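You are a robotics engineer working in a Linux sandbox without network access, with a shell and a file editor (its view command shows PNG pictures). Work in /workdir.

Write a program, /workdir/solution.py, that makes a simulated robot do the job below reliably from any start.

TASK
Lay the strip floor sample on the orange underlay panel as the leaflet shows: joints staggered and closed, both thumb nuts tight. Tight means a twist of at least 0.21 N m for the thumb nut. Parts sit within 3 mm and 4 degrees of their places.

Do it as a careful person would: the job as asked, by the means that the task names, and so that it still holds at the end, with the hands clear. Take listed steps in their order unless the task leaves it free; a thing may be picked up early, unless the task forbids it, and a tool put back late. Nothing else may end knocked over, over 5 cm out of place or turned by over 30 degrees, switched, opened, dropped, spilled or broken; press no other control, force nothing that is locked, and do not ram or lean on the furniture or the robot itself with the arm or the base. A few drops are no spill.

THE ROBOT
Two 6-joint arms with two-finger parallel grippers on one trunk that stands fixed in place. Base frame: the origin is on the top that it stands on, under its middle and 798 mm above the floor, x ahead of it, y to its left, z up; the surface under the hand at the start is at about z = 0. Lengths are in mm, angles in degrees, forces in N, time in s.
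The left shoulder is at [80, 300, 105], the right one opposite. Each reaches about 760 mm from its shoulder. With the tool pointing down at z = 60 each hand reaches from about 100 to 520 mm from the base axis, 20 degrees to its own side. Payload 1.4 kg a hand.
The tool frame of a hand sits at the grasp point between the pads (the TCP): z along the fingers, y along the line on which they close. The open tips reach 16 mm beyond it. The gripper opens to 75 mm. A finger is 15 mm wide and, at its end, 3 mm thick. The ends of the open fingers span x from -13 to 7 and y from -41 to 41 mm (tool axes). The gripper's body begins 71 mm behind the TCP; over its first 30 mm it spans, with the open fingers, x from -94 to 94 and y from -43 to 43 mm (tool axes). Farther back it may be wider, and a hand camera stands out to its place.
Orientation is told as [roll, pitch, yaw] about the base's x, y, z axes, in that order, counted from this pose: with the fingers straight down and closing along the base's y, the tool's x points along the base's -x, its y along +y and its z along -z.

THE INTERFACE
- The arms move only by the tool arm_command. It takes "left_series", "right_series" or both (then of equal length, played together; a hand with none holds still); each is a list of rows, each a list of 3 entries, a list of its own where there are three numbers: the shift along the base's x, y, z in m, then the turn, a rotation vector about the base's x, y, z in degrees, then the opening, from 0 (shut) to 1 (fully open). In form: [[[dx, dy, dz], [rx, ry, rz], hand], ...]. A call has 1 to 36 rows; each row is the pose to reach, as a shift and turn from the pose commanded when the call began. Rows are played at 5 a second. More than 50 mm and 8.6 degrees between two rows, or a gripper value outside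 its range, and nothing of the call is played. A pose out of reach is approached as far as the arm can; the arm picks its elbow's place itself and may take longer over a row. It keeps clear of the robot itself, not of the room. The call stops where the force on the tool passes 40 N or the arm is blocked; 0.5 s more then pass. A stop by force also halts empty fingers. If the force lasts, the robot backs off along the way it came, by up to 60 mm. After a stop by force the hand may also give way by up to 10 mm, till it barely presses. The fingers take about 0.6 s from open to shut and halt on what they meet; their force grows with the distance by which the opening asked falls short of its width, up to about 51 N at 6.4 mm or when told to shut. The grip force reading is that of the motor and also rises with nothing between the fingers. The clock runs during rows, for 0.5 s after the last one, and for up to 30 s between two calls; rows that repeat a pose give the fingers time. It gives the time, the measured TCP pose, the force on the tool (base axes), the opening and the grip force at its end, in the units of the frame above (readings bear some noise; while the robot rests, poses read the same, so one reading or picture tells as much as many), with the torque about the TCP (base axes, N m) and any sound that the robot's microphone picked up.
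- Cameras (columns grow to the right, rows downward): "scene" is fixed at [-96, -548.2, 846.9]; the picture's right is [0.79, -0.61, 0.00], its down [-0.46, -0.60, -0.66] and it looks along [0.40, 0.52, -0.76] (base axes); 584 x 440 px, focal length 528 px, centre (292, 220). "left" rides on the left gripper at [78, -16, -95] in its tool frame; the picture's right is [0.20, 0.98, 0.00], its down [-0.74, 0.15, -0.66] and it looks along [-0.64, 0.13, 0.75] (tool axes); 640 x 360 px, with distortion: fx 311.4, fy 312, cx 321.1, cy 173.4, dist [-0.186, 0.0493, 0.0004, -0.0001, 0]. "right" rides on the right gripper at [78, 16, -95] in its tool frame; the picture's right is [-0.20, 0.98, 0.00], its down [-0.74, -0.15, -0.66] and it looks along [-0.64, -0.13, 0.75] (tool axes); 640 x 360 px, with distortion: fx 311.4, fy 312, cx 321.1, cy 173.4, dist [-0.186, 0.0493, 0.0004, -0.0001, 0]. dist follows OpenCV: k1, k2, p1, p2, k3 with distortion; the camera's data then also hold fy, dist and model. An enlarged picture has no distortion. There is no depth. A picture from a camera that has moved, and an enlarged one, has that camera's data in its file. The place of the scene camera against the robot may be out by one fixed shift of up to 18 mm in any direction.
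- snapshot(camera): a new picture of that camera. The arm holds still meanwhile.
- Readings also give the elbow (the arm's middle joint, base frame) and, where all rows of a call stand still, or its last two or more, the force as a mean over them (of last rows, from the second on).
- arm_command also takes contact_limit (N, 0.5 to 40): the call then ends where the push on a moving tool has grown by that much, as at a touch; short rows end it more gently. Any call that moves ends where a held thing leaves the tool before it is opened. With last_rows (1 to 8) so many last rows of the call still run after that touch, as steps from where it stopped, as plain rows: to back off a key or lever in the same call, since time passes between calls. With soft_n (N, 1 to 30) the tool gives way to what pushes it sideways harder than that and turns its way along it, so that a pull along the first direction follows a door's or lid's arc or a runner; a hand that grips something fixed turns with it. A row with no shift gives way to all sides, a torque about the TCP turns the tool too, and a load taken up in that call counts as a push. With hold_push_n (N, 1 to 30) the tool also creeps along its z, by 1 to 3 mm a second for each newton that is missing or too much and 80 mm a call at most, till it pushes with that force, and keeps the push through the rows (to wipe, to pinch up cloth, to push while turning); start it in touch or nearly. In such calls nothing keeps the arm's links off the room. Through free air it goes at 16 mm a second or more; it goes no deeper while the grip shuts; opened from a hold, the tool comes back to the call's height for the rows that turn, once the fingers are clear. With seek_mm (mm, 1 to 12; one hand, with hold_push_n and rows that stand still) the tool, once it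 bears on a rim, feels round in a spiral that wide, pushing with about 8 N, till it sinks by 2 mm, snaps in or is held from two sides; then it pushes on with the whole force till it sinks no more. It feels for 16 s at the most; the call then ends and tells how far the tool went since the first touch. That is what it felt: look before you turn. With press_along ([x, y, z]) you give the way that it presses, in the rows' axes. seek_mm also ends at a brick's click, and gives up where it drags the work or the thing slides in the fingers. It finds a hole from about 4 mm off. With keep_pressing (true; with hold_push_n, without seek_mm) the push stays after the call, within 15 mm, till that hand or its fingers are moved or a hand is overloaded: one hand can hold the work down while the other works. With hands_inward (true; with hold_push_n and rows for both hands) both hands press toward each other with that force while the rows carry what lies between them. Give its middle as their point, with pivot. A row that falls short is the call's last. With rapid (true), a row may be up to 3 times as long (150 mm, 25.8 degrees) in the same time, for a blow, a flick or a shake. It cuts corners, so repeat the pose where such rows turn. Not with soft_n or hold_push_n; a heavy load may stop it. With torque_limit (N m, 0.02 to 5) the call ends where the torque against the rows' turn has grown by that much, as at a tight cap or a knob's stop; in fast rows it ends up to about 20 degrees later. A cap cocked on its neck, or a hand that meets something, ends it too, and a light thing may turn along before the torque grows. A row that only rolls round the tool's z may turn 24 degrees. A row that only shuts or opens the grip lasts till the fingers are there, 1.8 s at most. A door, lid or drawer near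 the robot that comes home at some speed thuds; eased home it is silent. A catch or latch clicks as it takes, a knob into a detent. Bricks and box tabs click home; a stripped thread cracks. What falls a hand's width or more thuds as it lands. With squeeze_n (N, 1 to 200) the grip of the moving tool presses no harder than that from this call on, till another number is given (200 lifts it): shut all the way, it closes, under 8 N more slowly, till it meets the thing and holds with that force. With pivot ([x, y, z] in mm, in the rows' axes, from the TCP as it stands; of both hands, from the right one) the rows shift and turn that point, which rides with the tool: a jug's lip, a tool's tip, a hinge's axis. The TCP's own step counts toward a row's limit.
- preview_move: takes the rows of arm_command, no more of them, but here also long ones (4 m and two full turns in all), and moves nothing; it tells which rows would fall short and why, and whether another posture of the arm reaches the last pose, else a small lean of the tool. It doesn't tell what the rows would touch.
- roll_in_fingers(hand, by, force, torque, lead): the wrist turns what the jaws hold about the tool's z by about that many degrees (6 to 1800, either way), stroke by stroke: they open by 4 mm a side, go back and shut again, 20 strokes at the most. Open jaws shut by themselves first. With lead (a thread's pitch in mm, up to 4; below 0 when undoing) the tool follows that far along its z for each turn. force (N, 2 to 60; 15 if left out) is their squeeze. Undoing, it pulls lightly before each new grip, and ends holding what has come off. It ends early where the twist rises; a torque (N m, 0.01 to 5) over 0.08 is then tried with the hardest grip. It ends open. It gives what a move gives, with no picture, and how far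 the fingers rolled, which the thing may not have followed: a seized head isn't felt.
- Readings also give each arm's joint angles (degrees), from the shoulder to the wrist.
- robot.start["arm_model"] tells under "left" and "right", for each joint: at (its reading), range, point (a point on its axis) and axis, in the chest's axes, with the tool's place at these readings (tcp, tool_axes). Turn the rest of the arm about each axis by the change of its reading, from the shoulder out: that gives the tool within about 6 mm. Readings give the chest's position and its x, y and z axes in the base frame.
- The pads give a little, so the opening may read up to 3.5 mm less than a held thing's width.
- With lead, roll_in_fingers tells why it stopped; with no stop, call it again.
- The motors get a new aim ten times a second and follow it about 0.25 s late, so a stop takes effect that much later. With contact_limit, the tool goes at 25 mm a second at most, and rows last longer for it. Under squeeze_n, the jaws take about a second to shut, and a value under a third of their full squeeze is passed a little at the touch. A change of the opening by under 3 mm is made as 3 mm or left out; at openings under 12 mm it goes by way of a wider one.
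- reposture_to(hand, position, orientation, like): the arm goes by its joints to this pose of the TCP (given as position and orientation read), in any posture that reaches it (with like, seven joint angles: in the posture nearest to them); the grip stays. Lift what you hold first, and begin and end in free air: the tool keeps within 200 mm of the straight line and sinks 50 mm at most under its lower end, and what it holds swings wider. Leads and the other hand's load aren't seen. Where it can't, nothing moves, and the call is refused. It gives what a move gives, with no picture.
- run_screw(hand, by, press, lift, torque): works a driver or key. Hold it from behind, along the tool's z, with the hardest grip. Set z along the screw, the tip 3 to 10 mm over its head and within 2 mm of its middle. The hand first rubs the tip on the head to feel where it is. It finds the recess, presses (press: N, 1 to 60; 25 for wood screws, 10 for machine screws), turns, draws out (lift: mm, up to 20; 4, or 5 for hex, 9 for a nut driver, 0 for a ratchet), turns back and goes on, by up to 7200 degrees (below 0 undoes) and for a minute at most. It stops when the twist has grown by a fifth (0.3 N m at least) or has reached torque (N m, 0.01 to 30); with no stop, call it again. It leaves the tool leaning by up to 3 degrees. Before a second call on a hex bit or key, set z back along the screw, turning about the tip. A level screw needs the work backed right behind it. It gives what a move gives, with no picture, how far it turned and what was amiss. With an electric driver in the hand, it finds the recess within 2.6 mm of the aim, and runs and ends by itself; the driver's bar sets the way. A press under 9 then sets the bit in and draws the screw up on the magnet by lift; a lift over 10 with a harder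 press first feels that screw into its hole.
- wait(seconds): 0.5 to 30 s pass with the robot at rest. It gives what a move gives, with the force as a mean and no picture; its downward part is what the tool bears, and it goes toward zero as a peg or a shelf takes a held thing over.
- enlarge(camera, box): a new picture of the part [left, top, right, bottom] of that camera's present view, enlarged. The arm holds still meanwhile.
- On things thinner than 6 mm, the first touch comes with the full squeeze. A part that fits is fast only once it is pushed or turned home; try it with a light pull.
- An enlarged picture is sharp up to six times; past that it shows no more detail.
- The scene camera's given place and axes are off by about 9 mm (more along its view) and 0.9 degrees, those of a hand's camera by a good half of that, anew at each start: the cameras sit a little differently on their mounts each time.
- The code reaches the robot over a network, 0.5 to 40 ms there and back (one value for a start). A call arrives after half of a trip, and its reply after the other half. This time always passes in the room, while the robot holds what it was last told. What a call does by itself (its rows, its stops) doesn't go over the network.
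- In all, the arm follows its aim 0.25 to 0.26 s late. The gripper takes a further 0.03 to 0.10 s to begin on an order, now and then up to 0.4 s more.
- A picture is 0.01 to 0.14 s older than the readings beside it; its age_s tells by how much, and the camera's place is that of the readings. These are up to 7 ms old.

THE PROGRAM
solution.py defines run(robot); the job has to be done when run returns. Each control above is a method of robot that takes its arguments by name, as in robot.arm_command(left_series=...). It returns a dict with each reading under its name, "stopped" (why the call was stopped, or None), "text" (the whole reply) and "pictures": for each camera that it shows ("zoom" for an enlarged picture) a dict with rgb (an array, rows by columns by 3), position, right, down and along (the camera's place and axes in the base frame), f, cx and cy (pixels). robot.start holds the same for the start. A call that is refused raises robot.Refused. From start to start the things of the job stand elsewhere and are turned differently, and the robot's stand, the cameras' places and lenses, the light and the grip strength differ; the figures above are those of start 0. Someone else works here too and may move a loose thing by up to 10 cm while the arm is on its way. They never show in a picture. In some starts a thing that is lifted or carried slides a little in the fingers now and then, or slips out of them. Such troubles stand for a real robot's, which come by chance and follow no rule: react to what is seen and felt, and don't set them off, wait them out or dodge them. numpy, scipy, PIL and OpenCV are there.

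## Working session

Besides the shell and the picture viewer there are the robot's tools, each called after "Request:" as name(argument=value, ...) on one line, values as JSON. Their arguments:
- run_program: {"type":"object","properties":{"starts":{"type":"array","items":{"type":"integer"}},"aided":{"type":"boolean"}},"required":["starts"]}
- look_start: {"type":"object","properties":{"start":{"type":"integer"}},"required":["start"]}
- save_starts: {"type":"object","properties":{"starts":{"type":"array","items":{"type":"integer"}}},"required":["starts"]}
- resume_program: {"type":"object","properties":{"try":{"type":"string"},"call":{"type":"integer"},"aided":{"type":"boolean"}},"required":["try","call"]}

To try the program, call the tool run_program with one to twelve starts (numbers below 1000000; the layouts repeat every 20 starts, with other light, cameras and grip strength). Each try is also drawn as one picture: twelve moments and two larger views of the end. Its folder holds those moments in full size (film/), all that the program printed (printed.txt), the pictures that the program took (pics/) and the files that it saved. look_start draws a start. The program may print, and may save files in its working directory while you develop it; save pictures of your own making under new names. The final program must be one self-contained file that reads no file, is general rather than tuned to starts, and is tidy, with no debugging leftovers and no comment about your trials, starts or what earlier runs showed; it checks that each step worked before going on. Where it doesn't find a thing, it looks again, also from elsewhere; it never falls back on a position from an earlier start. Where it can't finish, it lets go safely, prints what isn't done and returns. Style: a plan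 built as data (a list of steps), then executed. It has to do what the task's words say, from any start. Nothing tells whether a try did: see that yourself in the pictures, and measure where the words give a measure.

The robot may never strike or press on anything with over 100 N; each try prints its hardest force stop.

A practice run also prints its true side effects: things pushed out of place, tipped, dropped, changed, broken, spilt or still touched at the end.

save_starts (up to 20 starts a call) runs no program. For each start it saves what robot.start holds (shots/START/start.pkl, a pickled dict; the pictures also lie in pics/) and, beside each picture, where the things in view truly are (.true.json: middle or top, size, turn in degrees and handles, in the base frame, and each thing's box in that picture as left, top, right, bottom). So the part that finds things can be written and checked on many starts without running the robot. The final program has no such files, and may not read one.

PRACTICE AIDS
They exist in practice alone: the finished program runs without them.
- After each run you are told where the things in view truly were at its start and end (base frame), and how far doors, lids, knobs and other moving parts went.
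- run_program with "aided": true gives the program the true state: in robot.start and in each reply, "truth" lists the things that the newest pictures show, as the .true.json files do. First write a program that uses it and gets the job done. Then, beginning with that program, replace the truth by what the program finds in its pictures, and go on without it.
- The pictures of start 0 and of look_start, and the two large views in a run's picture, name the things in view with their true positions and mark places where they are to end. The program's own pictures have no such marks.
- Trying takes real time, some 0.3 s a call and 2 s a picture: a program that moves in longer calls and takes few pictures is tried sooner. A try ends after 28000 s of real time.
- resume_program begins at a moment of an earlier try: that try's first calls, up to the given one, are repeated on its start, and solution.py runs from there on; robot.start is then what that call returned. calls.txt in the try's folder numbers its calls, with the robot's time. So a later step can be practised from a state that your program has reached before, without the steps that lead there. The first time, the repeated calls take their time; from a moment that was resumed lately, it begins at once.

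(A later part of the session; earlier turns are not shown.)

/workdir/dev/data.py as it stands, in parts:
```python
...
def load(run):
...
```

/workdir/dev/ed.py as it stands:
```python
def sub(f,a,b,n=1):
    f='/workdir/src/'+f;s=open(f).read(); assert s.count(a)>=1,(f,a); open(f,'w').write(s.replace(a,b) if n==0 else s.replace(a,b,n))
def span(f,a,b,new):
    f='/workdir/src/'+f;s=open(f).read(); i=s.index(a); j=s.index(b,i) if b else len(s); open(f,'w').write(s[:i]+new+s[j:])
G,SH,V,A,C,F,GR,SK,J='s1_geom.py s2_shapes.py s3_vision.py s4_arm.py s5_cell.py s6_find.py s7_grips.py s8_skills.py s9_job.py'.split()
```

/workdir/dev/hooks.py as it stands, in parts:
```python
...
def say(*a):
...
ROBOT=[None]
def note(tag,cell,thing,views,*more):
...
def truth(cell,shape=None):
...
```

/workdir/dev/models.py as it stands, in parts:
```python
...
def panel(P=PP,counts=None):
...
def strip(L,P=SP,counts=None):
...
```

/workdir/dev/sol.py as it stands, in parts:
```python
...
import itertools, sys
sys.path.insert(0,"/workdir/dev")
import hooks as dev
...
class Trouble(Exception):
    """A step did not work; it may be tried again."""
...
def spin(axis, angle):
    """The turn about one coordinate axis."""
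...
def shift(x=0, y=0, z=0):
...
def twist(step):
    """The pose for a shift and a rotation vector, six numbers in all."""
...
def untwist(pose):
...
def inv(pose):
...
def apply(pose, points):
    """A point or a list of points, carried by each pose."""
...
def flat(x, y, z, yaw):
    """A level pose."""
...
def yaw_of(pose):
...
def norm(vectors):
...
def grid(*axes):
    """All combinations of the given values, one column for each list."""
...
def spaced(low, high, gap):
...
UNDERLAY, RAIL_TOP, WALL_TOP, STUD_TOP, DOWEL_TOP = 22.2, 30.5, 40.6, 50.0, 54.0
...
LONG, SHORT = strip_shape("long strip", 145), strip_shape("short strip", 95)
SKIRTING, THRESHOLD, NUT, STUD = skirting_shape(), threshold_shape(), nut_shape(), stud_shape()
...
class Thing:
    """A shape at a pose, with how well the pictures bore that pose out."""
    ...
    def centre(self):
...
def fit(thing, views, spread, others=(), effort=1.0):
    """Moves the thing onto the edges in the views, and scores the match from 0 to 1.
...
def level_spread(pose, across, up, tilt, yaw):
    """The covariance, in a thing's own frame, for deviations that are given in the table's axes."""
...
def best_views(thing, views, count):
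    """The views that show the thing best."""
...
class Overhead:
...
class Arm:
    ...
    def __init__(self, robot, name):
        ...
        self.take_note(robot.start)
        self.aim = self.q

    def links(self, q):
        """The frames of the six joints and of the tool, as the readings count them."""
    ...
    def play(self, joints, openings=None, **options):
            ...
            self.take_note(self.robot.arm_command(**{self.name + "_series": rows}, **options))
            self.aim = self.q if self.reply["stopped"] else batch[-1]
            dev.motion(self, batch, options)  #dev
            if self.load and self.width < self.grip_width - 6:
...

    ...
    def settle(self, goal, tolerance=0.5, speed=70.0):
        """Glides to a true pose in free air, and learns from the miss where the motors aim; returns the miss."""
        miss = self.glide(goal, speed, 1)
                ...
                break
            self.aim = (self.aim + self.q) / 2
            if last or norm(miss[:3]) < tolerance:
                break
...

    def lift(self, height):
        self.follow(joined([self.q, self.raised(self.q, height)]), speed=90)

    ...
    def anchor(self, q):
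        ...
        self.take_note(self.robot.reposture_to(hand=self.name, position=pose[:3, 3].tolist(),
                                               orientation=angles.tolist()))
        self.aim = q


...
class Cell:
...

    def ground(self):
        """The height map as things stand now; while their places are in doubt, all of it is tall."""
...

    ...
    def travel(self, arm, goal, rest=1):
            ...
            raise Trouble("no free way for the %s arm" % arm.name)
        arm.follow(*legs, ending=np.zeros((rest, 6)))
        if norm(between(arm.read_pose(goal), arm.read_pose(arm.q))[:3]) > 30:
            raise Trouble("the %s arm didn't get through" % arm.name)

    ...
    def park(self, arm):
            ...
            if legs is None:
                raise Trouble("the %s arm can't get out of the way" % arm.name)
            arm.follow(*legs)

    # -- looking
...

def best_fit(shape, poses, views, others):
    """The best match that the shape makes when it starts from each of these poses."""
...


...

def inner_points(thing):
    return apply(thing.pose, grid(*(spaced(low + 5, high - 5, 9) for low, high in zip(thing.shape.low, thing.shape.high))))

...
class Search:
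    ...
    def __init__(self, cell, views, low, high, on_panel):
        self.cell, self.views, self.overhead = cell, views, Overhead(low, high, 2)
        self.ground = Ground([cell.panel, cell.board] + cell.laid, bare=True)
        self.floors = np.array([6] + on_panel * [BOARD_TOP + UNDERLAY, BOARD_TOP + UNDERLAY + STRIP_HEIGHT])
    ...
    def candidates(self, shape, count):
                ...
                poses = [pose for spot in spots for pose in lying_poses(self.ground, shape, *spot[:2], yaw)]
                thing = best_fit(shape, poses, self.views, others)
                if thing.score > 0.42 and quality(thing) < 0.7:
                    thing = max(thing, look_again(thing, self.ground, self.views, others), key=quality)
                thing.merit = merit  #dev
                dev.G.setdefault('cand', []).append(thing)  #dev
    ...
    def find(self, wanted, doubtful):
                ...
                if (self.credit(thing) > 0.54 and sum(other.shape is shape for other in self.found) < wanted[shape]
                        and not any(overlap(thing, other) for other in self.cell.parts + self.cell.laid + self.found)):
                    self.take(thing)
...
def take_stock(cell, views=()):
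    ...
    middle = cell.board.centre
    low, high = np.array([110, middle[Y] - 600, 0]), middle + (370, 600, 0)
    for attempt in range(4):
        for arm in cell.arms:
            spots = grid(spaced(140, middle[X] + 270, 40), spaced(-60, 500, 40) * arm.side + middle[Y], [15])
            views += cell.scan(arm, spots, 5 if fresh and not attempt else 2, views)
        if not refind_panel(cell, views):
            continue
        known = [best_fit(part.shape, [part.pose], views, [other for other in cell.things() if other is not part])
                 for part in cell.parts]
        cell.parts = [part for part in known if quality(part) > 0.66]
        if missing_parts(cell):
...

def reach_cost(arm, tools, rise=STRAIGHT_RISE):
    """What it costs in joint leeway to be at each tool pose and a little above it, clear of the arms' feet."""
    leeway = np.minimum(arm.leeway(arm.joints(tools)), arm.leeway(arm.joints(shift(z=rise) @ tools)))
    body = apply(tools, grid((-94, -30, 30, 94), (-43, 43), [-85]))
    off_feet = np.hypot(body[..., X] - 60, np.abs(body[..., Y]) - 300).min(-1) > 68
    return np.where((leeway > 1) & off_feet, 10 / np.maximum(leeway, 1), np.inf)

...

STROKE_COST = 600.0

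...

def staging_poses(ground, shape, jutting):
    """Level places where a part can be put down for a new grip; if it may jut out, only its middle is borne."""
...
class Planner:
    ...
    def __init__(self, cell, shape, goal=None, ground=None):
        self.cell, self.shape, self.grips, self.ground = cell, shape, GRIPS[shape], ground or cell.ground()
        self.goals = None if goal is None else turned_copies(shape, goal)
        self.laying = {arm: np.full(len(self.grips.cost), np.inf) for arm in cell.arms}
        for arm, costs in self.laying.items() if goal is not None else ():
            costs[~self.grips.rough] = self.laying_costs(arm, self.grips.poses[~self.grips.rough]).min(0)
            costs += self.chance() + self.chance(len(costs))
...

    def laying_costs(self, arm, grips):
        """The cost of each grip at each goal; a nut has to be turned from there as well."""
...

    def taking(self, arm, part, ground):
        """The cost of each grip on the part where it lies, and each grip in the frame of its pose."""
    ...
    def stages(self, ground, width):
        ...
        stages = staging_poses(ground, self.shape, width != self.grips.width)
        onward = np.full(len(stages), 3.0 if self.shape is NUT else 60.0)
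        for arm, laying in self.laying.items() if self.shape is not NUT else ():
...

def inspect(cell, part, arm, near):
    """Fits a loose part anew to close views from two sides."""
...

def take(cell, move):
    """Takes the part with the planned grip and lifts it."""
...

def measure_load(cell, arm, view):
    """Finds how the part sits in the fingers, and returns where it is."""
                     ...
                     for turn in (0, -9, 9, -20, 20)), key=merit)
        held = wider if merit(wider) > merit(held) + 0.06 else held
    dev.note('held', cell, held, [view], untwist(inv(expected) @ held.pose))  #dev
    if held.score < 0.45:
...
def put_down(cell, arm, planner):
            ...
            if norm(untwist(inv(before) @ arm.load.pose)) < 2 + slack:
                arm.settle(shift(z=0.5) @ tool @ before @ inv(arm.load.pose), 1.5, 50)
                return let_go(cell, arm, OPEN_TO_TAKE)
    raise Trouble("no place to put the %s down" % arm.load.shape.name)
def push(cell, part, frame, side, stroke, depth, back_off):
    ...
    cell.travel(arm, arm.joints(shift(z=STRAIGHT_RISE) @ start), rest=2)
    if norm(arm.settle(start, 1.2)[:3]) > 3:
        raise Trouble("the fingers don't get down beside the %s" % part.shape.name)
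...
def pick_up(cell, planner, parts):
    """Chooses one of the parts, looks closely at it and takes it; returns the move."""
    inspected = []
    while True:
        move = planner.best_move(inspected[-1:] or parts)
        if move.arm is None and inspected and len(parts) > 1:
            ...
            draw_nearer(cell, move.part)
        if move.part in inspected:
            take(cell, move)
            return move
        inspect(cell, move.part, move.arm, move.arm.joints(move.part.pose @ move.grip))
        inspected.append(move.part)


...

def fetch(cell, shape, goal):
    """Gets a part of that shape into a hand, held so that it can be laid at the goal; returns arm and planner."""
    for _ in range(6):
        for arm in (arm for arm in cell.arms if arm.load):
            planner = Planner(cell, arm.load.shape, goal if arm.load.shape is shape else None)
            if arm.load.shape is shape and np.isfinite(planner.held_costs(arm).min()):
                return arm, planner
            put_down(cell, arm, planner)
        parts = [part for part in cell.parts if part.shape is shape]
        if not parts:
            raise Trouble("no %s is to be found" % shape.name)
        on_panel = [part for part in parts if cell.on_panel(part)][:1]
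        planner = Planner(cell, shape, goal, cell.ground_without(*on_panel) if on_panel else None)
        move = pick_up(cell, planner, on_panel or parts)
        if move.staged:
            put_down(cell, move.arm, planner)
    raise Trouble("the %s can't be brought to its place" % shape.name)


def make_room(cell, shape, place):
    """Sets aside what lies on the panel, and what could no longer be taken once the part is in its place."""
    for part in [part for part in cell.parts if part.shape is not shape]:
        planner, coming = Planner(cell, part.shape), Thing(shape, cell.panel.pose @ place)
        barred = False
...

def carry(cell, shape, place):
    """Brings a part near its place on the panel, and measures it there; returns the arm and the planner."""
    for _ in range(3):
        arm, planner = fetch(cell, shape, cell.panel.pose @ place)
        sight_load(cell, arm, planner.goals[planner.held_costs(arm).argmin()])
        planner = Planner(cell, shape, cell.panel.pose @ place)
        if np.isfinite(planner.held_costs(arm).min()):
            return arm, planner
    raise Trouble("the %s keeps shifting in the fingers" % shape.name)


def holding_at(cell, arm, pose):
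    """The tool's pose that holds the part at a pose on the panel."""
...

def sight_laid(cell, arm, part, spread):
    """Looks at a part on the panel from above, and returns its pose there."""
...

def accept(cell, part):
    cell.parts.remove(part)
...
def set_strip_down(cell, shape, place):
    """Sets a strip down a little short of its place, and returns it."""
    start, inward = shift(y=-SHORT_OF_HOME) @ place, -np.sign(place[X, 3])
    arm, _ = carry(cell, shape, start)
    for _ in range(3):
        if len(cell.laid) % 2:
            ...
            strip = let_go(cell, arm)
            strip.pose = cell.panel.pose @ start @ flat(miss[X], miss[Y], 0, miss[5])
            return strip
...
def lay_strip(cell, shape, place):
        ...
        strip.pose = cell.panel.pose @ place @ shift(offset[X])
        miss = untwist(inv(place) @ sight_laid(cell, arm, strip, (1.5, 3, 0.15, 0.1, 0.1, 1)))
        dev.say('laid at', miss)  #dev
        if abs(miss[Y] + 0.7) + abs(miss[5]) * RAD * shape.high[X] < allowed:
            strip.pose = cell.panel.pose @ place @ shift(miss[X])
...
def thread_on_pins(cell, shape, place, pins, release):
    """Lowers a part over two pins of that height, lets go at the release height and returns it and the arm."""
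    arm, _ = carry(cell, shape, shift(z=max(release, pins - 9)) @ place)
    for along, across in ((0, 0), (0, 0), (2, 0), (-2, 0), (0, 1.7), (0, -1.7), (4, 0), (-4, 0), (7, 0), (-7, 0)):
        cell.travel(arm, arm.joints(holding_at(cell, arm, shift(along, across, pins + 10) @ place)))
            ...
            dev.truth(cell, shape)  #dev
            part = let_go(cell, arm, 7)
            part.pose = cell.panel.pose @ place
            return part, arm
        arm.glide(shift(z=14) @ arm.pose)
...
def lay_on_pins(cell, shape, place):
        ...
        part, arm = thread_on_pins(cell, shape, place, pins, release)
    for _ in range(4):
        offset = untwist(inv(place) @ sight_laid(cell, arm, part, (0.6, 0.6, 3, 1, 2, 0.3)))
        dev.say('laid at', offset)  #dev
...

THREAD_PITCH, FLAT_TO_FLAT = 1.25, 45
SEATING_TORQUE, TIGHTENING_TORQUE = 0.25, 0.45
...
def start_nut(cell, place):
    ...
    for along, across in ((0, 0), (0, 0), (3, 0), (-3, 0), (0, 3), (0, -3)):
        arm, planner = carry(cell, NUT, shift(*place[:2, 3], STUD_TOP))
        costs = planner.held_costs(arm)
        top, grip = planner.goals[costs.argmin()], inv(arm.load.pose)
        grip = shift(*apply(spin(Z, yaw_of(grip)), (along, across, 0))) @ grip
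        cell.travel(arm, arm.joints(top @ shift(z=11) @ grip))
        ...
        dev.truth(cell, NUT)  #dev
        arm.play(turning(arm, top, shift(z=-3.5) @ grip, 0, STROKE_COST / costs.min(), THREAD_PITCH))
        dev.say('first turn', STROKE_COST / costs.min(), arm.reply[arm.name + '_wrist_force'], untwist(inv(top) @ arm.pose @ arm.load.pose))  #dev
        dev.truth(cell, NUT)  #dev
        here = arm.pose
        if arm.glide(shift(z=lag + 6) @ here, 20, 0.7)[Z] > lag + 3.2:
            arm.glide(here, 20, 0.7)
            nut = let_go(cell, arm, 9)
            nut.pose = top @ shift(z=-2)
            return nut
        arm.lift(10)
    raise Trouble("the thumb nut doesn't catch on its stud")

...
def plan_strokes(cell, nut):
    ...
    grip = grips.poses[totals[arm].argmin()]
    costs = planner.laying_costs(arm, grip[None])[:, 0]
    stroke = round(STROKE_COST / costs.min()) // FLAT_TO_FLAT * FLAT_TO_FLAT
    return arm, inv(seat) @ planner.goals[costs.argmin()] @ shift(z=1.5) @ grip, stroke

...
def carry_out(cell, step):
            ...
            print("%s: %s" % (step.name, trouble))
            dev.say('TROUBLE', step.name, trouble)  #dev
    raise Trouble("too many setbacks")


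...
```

```bash
cd /workdir; rm -rf src_bak3; cp -r src src_bak3; python3 - <<'E'
import sys;sys.path.insert(0,'/workdir/dev')
from ed import *
# --- trim
sub(A,"""        self.aim = self.q

    def links""","""        self.aim, self.trim = self.q, 0

    def links""")
sub(A,"""            self.aim = self.q if self.reply["stopped"] else batch[-1]
""","""            self.aim, self.trim = (self.q, 0) if self.reply["stopped"] else (batch[-1], self.trim)
""")
sub(A,'''        """Glides to a true pose in free air, and learns from the miss where the motors aim; returns the miss."""''',
'''        """Glides to a true pose in free air and trims the motors' aim by the miss, which it returns."""''')
sub(A,"""            self.aim = (self.aim + self.q) / 2
""","""            self.aim, self.trim = (self.aim + self.q) / 2, self.trim + (self.aim - self.q) / 2
""")
sub(A,"""                                               orientation=angles.tolist()))
        self.aim = q""","""                                               orientation=angles.tolist()))
        self.aim, self.trim = q, 0""")
sub(A,"""    def lift(self, height):""","""    def untrim(self):
        self.aim, self.trim = self.aim + self.trim, 0

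    def lift(self, height):""")
sub(C,"""        arm.follow(*legs, ending=np.zeros((rest, 6)))
""","""        arm.untrim()
        arm.follow(*legs, ending=np.zeros((rest, 6)))
""")
sub(C,"""                raise Trouble("the %s arm can't get out of the way" % arm.name)
""","""                raise Trouble("the %s arm can't get out of the way" % arm.name)
            arm.untrim()
""")
# --- finding
span(F,"def best_fit(","def inner_points",'''def ranked_fits(shape, poses, views, others):
    """The matches that the shape makes when it starts from each of these poses, the best first."""
    tries = [Thing(shape, pose) for pose in poses]
    views = best_views(tries[0], views, 6)
    for thing in tries:
        tilt = 5 if shape is NUT else 0.4 + 2 * (np.abs(thing.pose[Z, :3]).max() < 0.9995)
        spread = level_spread(thing.pose, {NUT: 3, SKIRTING: 3.5}.get(shape, 2.2), 1, tilt, 2)
        spread[X, X] += (shape.radius / 30) ** 2
        fit(thing, views, spread, others, 0.25)
    return sorted(tries, key=quality, reverse=True)


def other_poses(ground, thing):
    """All the poses in which the part might lie where it is thought to be."""
    return lying_poses(ground, thing.shape, *thing.centre[:2], yaw_of(thing.pose))


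''')
sub(F,"thing = best_fit(shape, poses, self.views, others)","thing = ranked_fits(shape, poses, self.views, others)[0]")
sub(F,"""                    thing = max(thing, look_again(thing, self.ground, self.views, others), key=quality)
""","""                    again = ranked_fits(shape, other_poses(self.ground, thing), self.views, others)[0]
                    thing = max(thing, again, key=quality)
""")
sub(F,"""        known = [best_fit(part.shape, [part.pose], views, [other for other in cell.things() if other is not part])
                 for part in cell.parts]
""","""        known = [ranked_fits(part.shape, [part.pose], views, cell.all_but(part))[0] for part in cell.parts]
""")
sub(F,"for other in self.cell.parts + self.cell.laid + self.found)):","for other in self.cell.parts + self.found)):")
sub(F,"self.ground = Ground([cell.panel, cell.board] + cell.laid, bare=True)","self.ground = cell.bare_ground()")
sub(F,"low, high = np.array([110, middle[Y] - 600, 0])","low, high = np.array([0, middle[Y] - 600, 0])")
sub(F,"""            spots = grid(spaced(140, middle[X] + 270, 40), spaced(-60, 500, 40) * arm.side + middle[Y], [15])
""","""            nearest = 60 if attempt else 140
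            spots = grid(spaced(nearest, middle[X] + 270, 40), spaced(-60, 500, 40) * arm.side + middle[Y], [15])
""")
sub(C,"""    def ground(self):""","""    def all_but(self, part):
        return [thing for thing in self.things() if thing is not part]

    def bare_ground(self):
        \"\"\"The height map of what loose parts may lie on.\"\"\"
        return Ground([self.panel, self.board] + self.laid, bare=True)

    def ground(self):""")
# --- planner
sub(GR,'''    """What it costs in joint leeway to be at each tool pose and a little above it, clear of the arms' feet."""
    leeway = np.minimum(arm.leeway(arm.joints(tools)), arm.leeway(arm.joints(shift(z=rise) @ tools)))
''','''    """What it costs to be at each tool pose and a little above it: near a joint's limit, or stretched out."""
    q = arm.joints(tools)
    leeway = np.minimum(arm.leeway(q), arm.leeway(arm.joints(shift(z=rise) @ tools)))
    stretch = np.maximum(60 - q[..., 2], 0) / 10
''')
sub(GR,"10 / np.maximum(leeway, 1), np.inf)","10 / np.maximum(leeway, 1) + stretch ** 2, np.inf)")
span(GR,"STROKE_COST = 600.0","def staging_poses",'''def leaning_copies(shape, pose):
    """A level pose and others, rolled a little about the part's length, that spare a hand some reach; with costs."""
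    steps = np.array([0, -1, 1, -2, 2] if shape in (LONG, SHORT) else [0, -1, 1])
    rolled = spin(X, steps * (6 if shape in (LONG, SHORT) else 3))
    return pose @ shift(z=-apply(rolled, shape.corners)[..., Z].min(-1)) @ rolled, 3.5 * np.abs(steps)


def best_strokes(costs):
    """From the costs of the turned copies of grips on a nut: the cost and the angle of a clockwise stroke from each."""
    worst = np.maximum.accumulate([np.roll(costs, step, 0) for step in range(16)])[4:]
    angles = 15.0 * np.arange(4, 16)
    totals = worst + 600 / angles[:, None, None]
    return totals.min(0), angles[totals.argmin(0)]


''')
sub(GR,"""        self.goals = None if goal is None else turned_copies(shape, goal)
        self.laying = {arm: np.full(len(self.grips.cost), np.inf) for arm in cell.arms}
        for arm, costs in self.laying.items() if goal is not None else ():
""","""        self.goals, self.laying = None, {arm: np.full(len(self.grips.cost), np.inf) for arm in cell.arms}
        if goal is None:
            return
        self.goals, self.lean_costs = (turned_copies(shape, goal), None) if shape is NUT else leaning_copies(shape, goal)
        for arm, costs in self.laying.items():
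""")
span(GR,"    def laying_costs(","    def taking(",'''    def strokes(self, arm, grips):
        """The cost and the angle of a stroke with each grip on a nut, from each goal."""
        openings = self.grips.width + np.array([0, OPEN_TO_TAKE])
        return best_strokes(hold_costs(arm, self.ground, self.goals[:, None] @ grips, openings, 10))

    def laying_costs(self, arm, grips):
        """The cost of each grip at each goal."""
        if self.shape is NUT:
            return self.strokes(arm, grips)[0]
        costs, openings = np.full((len(self.goals), len(grips)), np.inf), self.grips.width + np.array([0, OPEN_TO_LEAVE])
        for row, goal, extra in zip(costs, self.goals, self.lean_costs):
            open_ = costs.min(0) > extra + 1
            if open_.any():
                row[open_] = extra + hold_costs(arm, self.ground, goal @ grips[open_], openings)
        return costs

    def held_goal(self, arm):
        """The best goal for the part that the arm holds, or None."""
        costs = self.laying_costs(arm, held_grip(arm))[:, 0]
        return self.goals[costs.argmin()] if arm.grip_width == self.grips.width and np.isfinite(costs.min()) else None

''')
sub(GR,"""def reach_cost(""",'''def held_grip(arm):
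    """The grip that the arm has on its load, as a list of one; raised a little, since fingers may graze the floor."""
    return shift(z=HELD_SLACK) @ inv(arm.load.pose)[None]


def reach_cost(''')
sub(GR,"onward = np.full(len(stages), 3.0 if self.shape is NUT else 60.0)","onward = np.full(len(stages), 5.0 if self.shape is NUT else 60.0)")
# --- skills
span(SK,"def inspect(","def measure_load(",'''def fit_closely(thing, view, others):
    """The thing fitted to one view alone, within what the arm's aim may be out."""
    return fit(Thing(thing.shape, thing.pose), [view], level_spread(thing.pose, 2, 0.6, 0.5, 0.8), others)


def inspect(cell, part, arm, near):
    """Fits a loose part anew to close views from two sides, in all the ways in which it might lie."""
    others, views = cell.all_but(part), []
    for _ in range(2):
        views.append(look_at(cell, arm, outline_points(part), near, 140 + part.shape.radius * 0.8, views))
    tries = ranked_fits(part.shape, [part.pose] + other_poses(cell.bare_ground(), part), views, others)[:5]
    merits = [np.mean([quality(fit_closely(thing, view, others)) for view in views]) for thing in tries]
    found = max(zip(tries, merits), key=lambda pair: quality(pair[0]) + 2 * pair[1])[0]
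    dev.note('inspect', cell, found, views, untwist(inv(part.pose) @ found.pose), np.array(merits))  #dev
    if max(merits) < 0.5:
        cell.give_up(part, "the %s isn't where it was")
    part.pose = found.pose


def sight_from_above(cell, arm, part):
    """Fits a part from just over it; tells whether it lies the way round that it was thought to."""
    view, others = cell.look(arm), cell.all_but(part)
    seen = fit_closely(part, view, others)
    turned = [] if part.shape is NUT else [pose for pose in other_poses(cell.bare_ground(), seen)
                                           if norm(untwist(inv(seen.pose) @ pose)[3:]) > 60]
    rival = fit_closely(ranked_fits(part.shape, turned, [view], others)[0], view, others) if turned else seen
    dev.note('last', cell, seen, [view], untwist(inv(part.pose) @ seen.pose), round(rival.score, 2))  #dev
    if max(seen.score, rival.score) < 0.52:
        cell.give_up(part, "the %s isn't where it was")
    as_thought = rival.score < seen.score + 0.06
    part.pose = seen.pose if as_thought else rival.pose
    return as_thought


def take(cell, move):
    """Takes the part with the planned grip and lifts it, unless it turns out to lie the other way round."""
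    part, arm = move.part, move.arm
    arm.opening = move.width + OPEN_TO_TAKE
    cell.travel(arm, arm.raised(arm.joints(shift(z=STRAIGHT_RISE) @ part.pose @ move.grip), 14), rest=2)
    if not sight_from_above(cell, arm, part):
        return False
    goal = part.pose @ move.grip
    arm.glide(shift(z=STRAIGHT_RISE - 1) @ goal)
    if held_up(arm.settle(goal, 1.2)):
        raise Trouble("the fingers don't get down round the %s" % part.shape.name)
    arm.jaws(0)
    dev.say('width', arm.width, arm.reply[arm.name + '_finger_force'])  #dev
    if not -4.5 < arm.width - move.width < 4:
        raise Trouble("the %s isn't in the fingers" % part.shape.name)
    arm.load, arm.grip_width = Thing(part.shape, inv(arm.pose) @ part.pose), move.width
    cell.parts.remove(part)
    arm.glide(shift(z=STRAIGHT_RISE) @ goal)
    return True


''')
sub(SK,"""def take(cell, move):""",'''def held_up(miss):
    """Whether the tool misses its goal by more than the joints' friction explains."""
    return miss[Z] < -4.5 or norm(miss[:3]) > 6


def take(cell, move):''')
sub(SK,"""        held = wider if merit(wider) > merit(held) + 0.06 else held
""","""        if wider.score > held.score + 0.08 or merit(wider) > max(merit(held) + 0.06, 0.76):
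            held = wider
""")
sub(SK,"""                arm.settle(shift(z=0.5) @ tool @ before @ inv(arm.load.pose), 1.5, 50)
""","""                tool = tool @ before @ inv(arm.load.pose)
                arm.settle(shift(z=10) @ tool, 1.5)
                arm.glide(shift(z=0.5) @ tool, 30, 0.8)
""")
sub(SK,"    if norm(arm.settle(start, 1.2)[:3]) > 3:","    if held_up(arm.settle(start, 1.2)):")
sub(SK,"""    inspected = []
    while True:
""","""    inspected = []
    for _ in range(len(parts) + 3):
""")
sub(SK,"""        if move.part in inspected:
            take(cell, move)
            return move
        inspect(cell, move.part, move.arm, move.arm.joints(move.part.pose @ move.grip))
        inspected.append(move.part)
""","""        if move.part not in inspected:
            inspect(cell, move.part, move.arm, move.arm.joints(move.part.pose @ move.grip))
            inspected.append(move.part)
        elif take(cell, move):
            return move
    raise Trouble("it isn't clear how the %s lies" % planner.shape.name)
""")
span(SK,"def fetch(","def make_room(",'''def fetch(cell, shape, goal):
    """Gets a part of that shape into a hand, held so that it can be laid at the goal; returns the arm and its goal."""
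    for _ in range(6):
        for arm in (arm for arm in cell.arms if arm.load):
            planner = Planner(cell, arm.load.shape, goal if arm.load.shape is shape else None)
            reached = planner.held_goal(arm) if arm.load.shape is shape else None
            if reached is not None:
                return arm, reached
            put_down(cell, arm, planner)
        parts = [part for part in cell.parts if part.shape is shape]
        if not parts:
            raise Trouble("no %s is to be found" % shape.name)
        on_panel = [part for part in parts if cell.on_panel(part)][:1]
        planner = Planner(cell, shape, goal, cell.ground_without(*on_panel) if on_panel else None)
        if not np.isfinite(list(planner.laying.values())).any():
            raise Trouble("no hand reaches the place of the %s" % shape.name)
        move = pick_up(cell, planner, on_panel or parts)
        if move.staged:
            put_down(cell, move.arm, planner)
    raise Trouble("the %s can't be brought to its place" % shape.name)


''')
span(SK,"def carry(","def holding_at(",'''def carry(cell, shape, place):
    """Brings a part near its place and measures it there; returns the arm, and the place as the arm reaches it."""
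    for _ in range(3):
        arm, goal = fetch(cell, shape, cell.panel.pose @ place)
        sight_load(cell, arm, goal)
        goal = Planner(cell, shape, cell.panel.pose @ place).held_goal(arm)
        if goal is not None:
            return arm, inv(cell.panel.pose) @ goal
    raise Trouble("the %s keeps shifting in the fingers" % shape.name)


''')
span(SK,"def sight_laid(","def accept(",'''def sight_laid(cell, arm, part, spread, count=1):
    """Looks at a part on the panel from so many sides, and returns its pose there."""
    rim = grid((-128, 128), spaced(-127, 127, 50), [RAIL_TOP])
    points = apply(cell.panel.pose, np.r_[rim, rim[:, [Y, X, Z]]])
    others, views = cell.all_but(part), []
    for _ in range(count):
        views.append(look_at(cell, arm, np.r_[points, outline_points(part), outline_points(part)], arm.q, 250, views))
        register(cell, views[-1])
    seen = fit(Thing(part.shape, part.pose), views, spread, others, 1.5)
    if seen.score < 0.62:
        wider = fit(Thing(part.shape, part.pose), views, np.multiply(spread, (2, 2, 2, 2, 2, 5)), others, 3)
        seen = wider if wider.score > seen.score + 0.06 else seen
    dev.note('laid', cell, seen, views, untwist(inv(part.pose) @ seen.pose))  #dev
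    if seen.score < 0.5:
        raise Trouble("the %s doesn't lie as it should" % part.shape.name)
    return inv(cell.panel.pose) @ seen.pose


''')
# --- job
sub(J,"""    start, inward = shift(y=-SHORT_OF_HOME) @ place, -np.sign(place[X, 3])
    arm, _ = carry(cell, shape, start)
""","""    level, inward = shift(y=-SHORT_OF_HOME) @ place, -np.sign(place[X, 3])
    arm, start = carry(cell, shape, level)
    dev.say('lean', untwist(inv(level) @ start)[3].round())  #dev
""")
sub(J,"strip.pose = cell.panel.pose @ start @ flat(","strip.pose = cell.panel.pose @ level @ flat(")
sub(J,"""        miss = untwist(inv(place) @ sight_laid(cell, arm, strip, (1.5, 3, 0.15, 0.1, 0.1, 1)))
""","""        miss = untwist(inv(place) @ sight_laid(cell, arm, strip, (1.5, 3, 0.15, 0.1, 0.1, 1)))
        strip.pose = cell.panel.pose @ place @ twist(miss)
""")
sub(J,"""    arm, _ = carry(cell, shape, shift(z=max(release, pins - 9)) @ place)
    for along, across in""","""    height = max(release, pins - 9)
    arm, reached = carry(cell, shape, shift(z=height) @ place)
    home, place = place, shift(z=place[Z, 3] - reached[Z, 3]) @ reached
    dev.say('lean', untwist(inv(home) @ place)[3].round())  #dev
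    for along, across in""")
sub(J,"""            part = let_go(cell, arm, 7)
            part.pose = cell.panel.pose @ place
""","""            part = let_go(cell, arm, 7)
            part.pose = cell.panel.pose @ home
""")
span(J,"    for _ in range(4):\n        offset = untwist(inv(place) @ sight_laid(cell, arm, part, (0.6","THREAD_PITCH, FLAT",'''    for allowed in (2.6, 3, 3.5, 4):
        part.pose = cell.panel.pose @ place
        offset = untwist(inv(place) @ sight_laid(cell, arm, part, (0.7, 0.7, 3.5, 1, 2, 0.3), 2))
        dev.say('laid at', offset)  #dev
        dev.truth(cell, shape)  #dev
        if highest_end(offset, 85) < allowed:
            return accept(cell, part)
        part.pose = cell.panel.pose @ place @ shift(z=offset[Z]) @ spin(Y, offset[4])
        arm = press(cell, part, (-np.sign(offset[4]) * 55, 7, shape.high[Z]), highest_end(offset, 55) + 4)
        part.pose = cell.panel.pose @ place
    raise Trouble("the %s doesn't go right down" % shape.name)


''')
sub(J,"""        arm, planner = carry(cell, NUT, shift(*place[:2, 3], STUD_TOP))
        costs = planner.held_costs(arm)
        top, grip = planner.goals[costs.argmin()], inv(arm.load.pose)
""","""        arm, top = carry(cell, NUT, shift(*place[:2, 3], STUD_TOP))
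        top, grip = cell.panel.pose @ top, inv(arm.load.pose)
        stroke = Planner(cell, NUT, top).strokes(arm, held_grip(arm))[1][0, 0]
""")
sub(J,"0, STROKE_COST / costs.min(), THREAD_PITCH))","0, stroke, THREAD_PITCH))")
sub(J,"dev.say('first turn', STROKE_COST / costs.min(),","dev.say('first turn', stroke, arm.q.round(),")
sub(J,"""        here = arm.pose
        if arm.glide(shift(z=lag + 6) @ here, 20, 0.7)[Z] > lag + 3.2:
            arm.glide(here, 20, 0.7)
            nut = let_go(cell, arm, 9)
            nut.pose = top @ shift(z=-2)
            return nut
        arm.lift(10)
""","""        # While the nut may hang on the thread it doesn't count as carried, so that a mishap lets it go.
        here, load, arm.load = arm.pose, arm.load, None
        caught = arm.glide(shift(z=lag + 6) @ here, 20, 0.7)[Z] > lag + 3.2
        if caught:
            arm.glide(here, 20, 0.7)
        arm.load = load
        if caught:
            nut = let_go(cell, arm, 9)
            nut.pose = top @ shift(z=-2)
            return nut
        arm.lift(10)
""")
sub(J,"""    costs = planner.laying_costs(arm, grip[None])[:, 0]
    stroke = round(STROKE_COST / costs.min()) // FLAT_TO_FLAT * FLAT_TO_FLAT
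""","""    costs, angles = planner.strokes(arm, grip[None])
    stroke = int(angles[costs.argmin(), 0]) // FLAT_TO_FLAT * FLAT_TO_FLAT
""")
sub(J,"""            dev.say('TROUBLE', step.name, trouble)  #dev
""","""            dev.say('TROUBLE', step.name, trouble)  #dev
            if dev.late(): break  #dev
""")
E
cat >> dev/hooks.py <<'E'
def late(): return ROBOT[0] is not None and ROBOT[0].clock>2300
E
grep -n "best_fit\|look_again\|held_costs\|STROKE_COST\|stroke_lengths" src/*.py dev/*.py | grep -v "^dev/sol.py\|^dev/x_\|^dev/t[0-9]"; cat dev/cache.py
```

```text
dev/dry.py:48:sol.fit=fit;sol.look_again=lambda thing,*a: fit(Thing(thing.shape,thing.pose),0,0)
from data import *
import sys
dev.say=lambda *a: 0
for n in map(int,sys.argv[1:]):
    c,V,d=load(n);c.board=find_board(c,V);c.leaflet=find_leaflet(c,V);m=c.board.centre
    F=Search(c,V,m-(330,620,0),m+(380,620,0),False).find(STOCK,[])
    pickle.dump(dict(start={k:v for k,v in d['start'].items()},errors=d['errors'],things=[(t.shape.name,t.pose) for t in c.fixtures()+F]),open(f'/workdir/dev/cell{n%20}.pkl','wb'))
    print(n,len(F),end='; ')
```

```bash
cd /workdir; ls; wc -l src/*.py; cat build.py; python3 build.py && python3 -c "import ast;ast.parse(open('solution.py').read())"
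```

```text
build.py
dev
pics
runs
shots
solution.py
src
src_bak1
src_bak2
src_bak3
start0
tab.py
   121 src/s1_geom.py
   165 src/s2_shapes.py
   316 src/s3_vision.py
   255 src/s4_arm.py
   450 src/s5_cell.py
   264 src/s6_find.py
   270 src/s7_grips.py
   333 src/s8_skills.py
   309 src/s9_job.py
  2483 total
import sys,glob
final='final' in sys.argv
out=[]
for f in sorted(glob.glob('/workdir/src/s*.py')):
    L=open(f).read().rstrip('\n').split('\n')
    if final: L=[l for l in L if not l.rstrip().endswith('#dev')]
    out.append('\n'.join(L))
txt='\n\n\n'.join(out)+'\n'
if not final:
    txt=txt.replace('import itertools\n','import itertools, sys\nsys.path.insert(0,"/workdir/dev")\nimport hooks as dev\n',1)+'\ndev.attach(globals())\n'
    for a in sys.argv[1:]:
        if a.endswith('.py'): txt+='\n'+open(a).read()
open('/workdir/dev/sol.py','w').write(txt)
if 'lib' not in sys.argv: open('/workdir/solution.py','w').write(txt)
```

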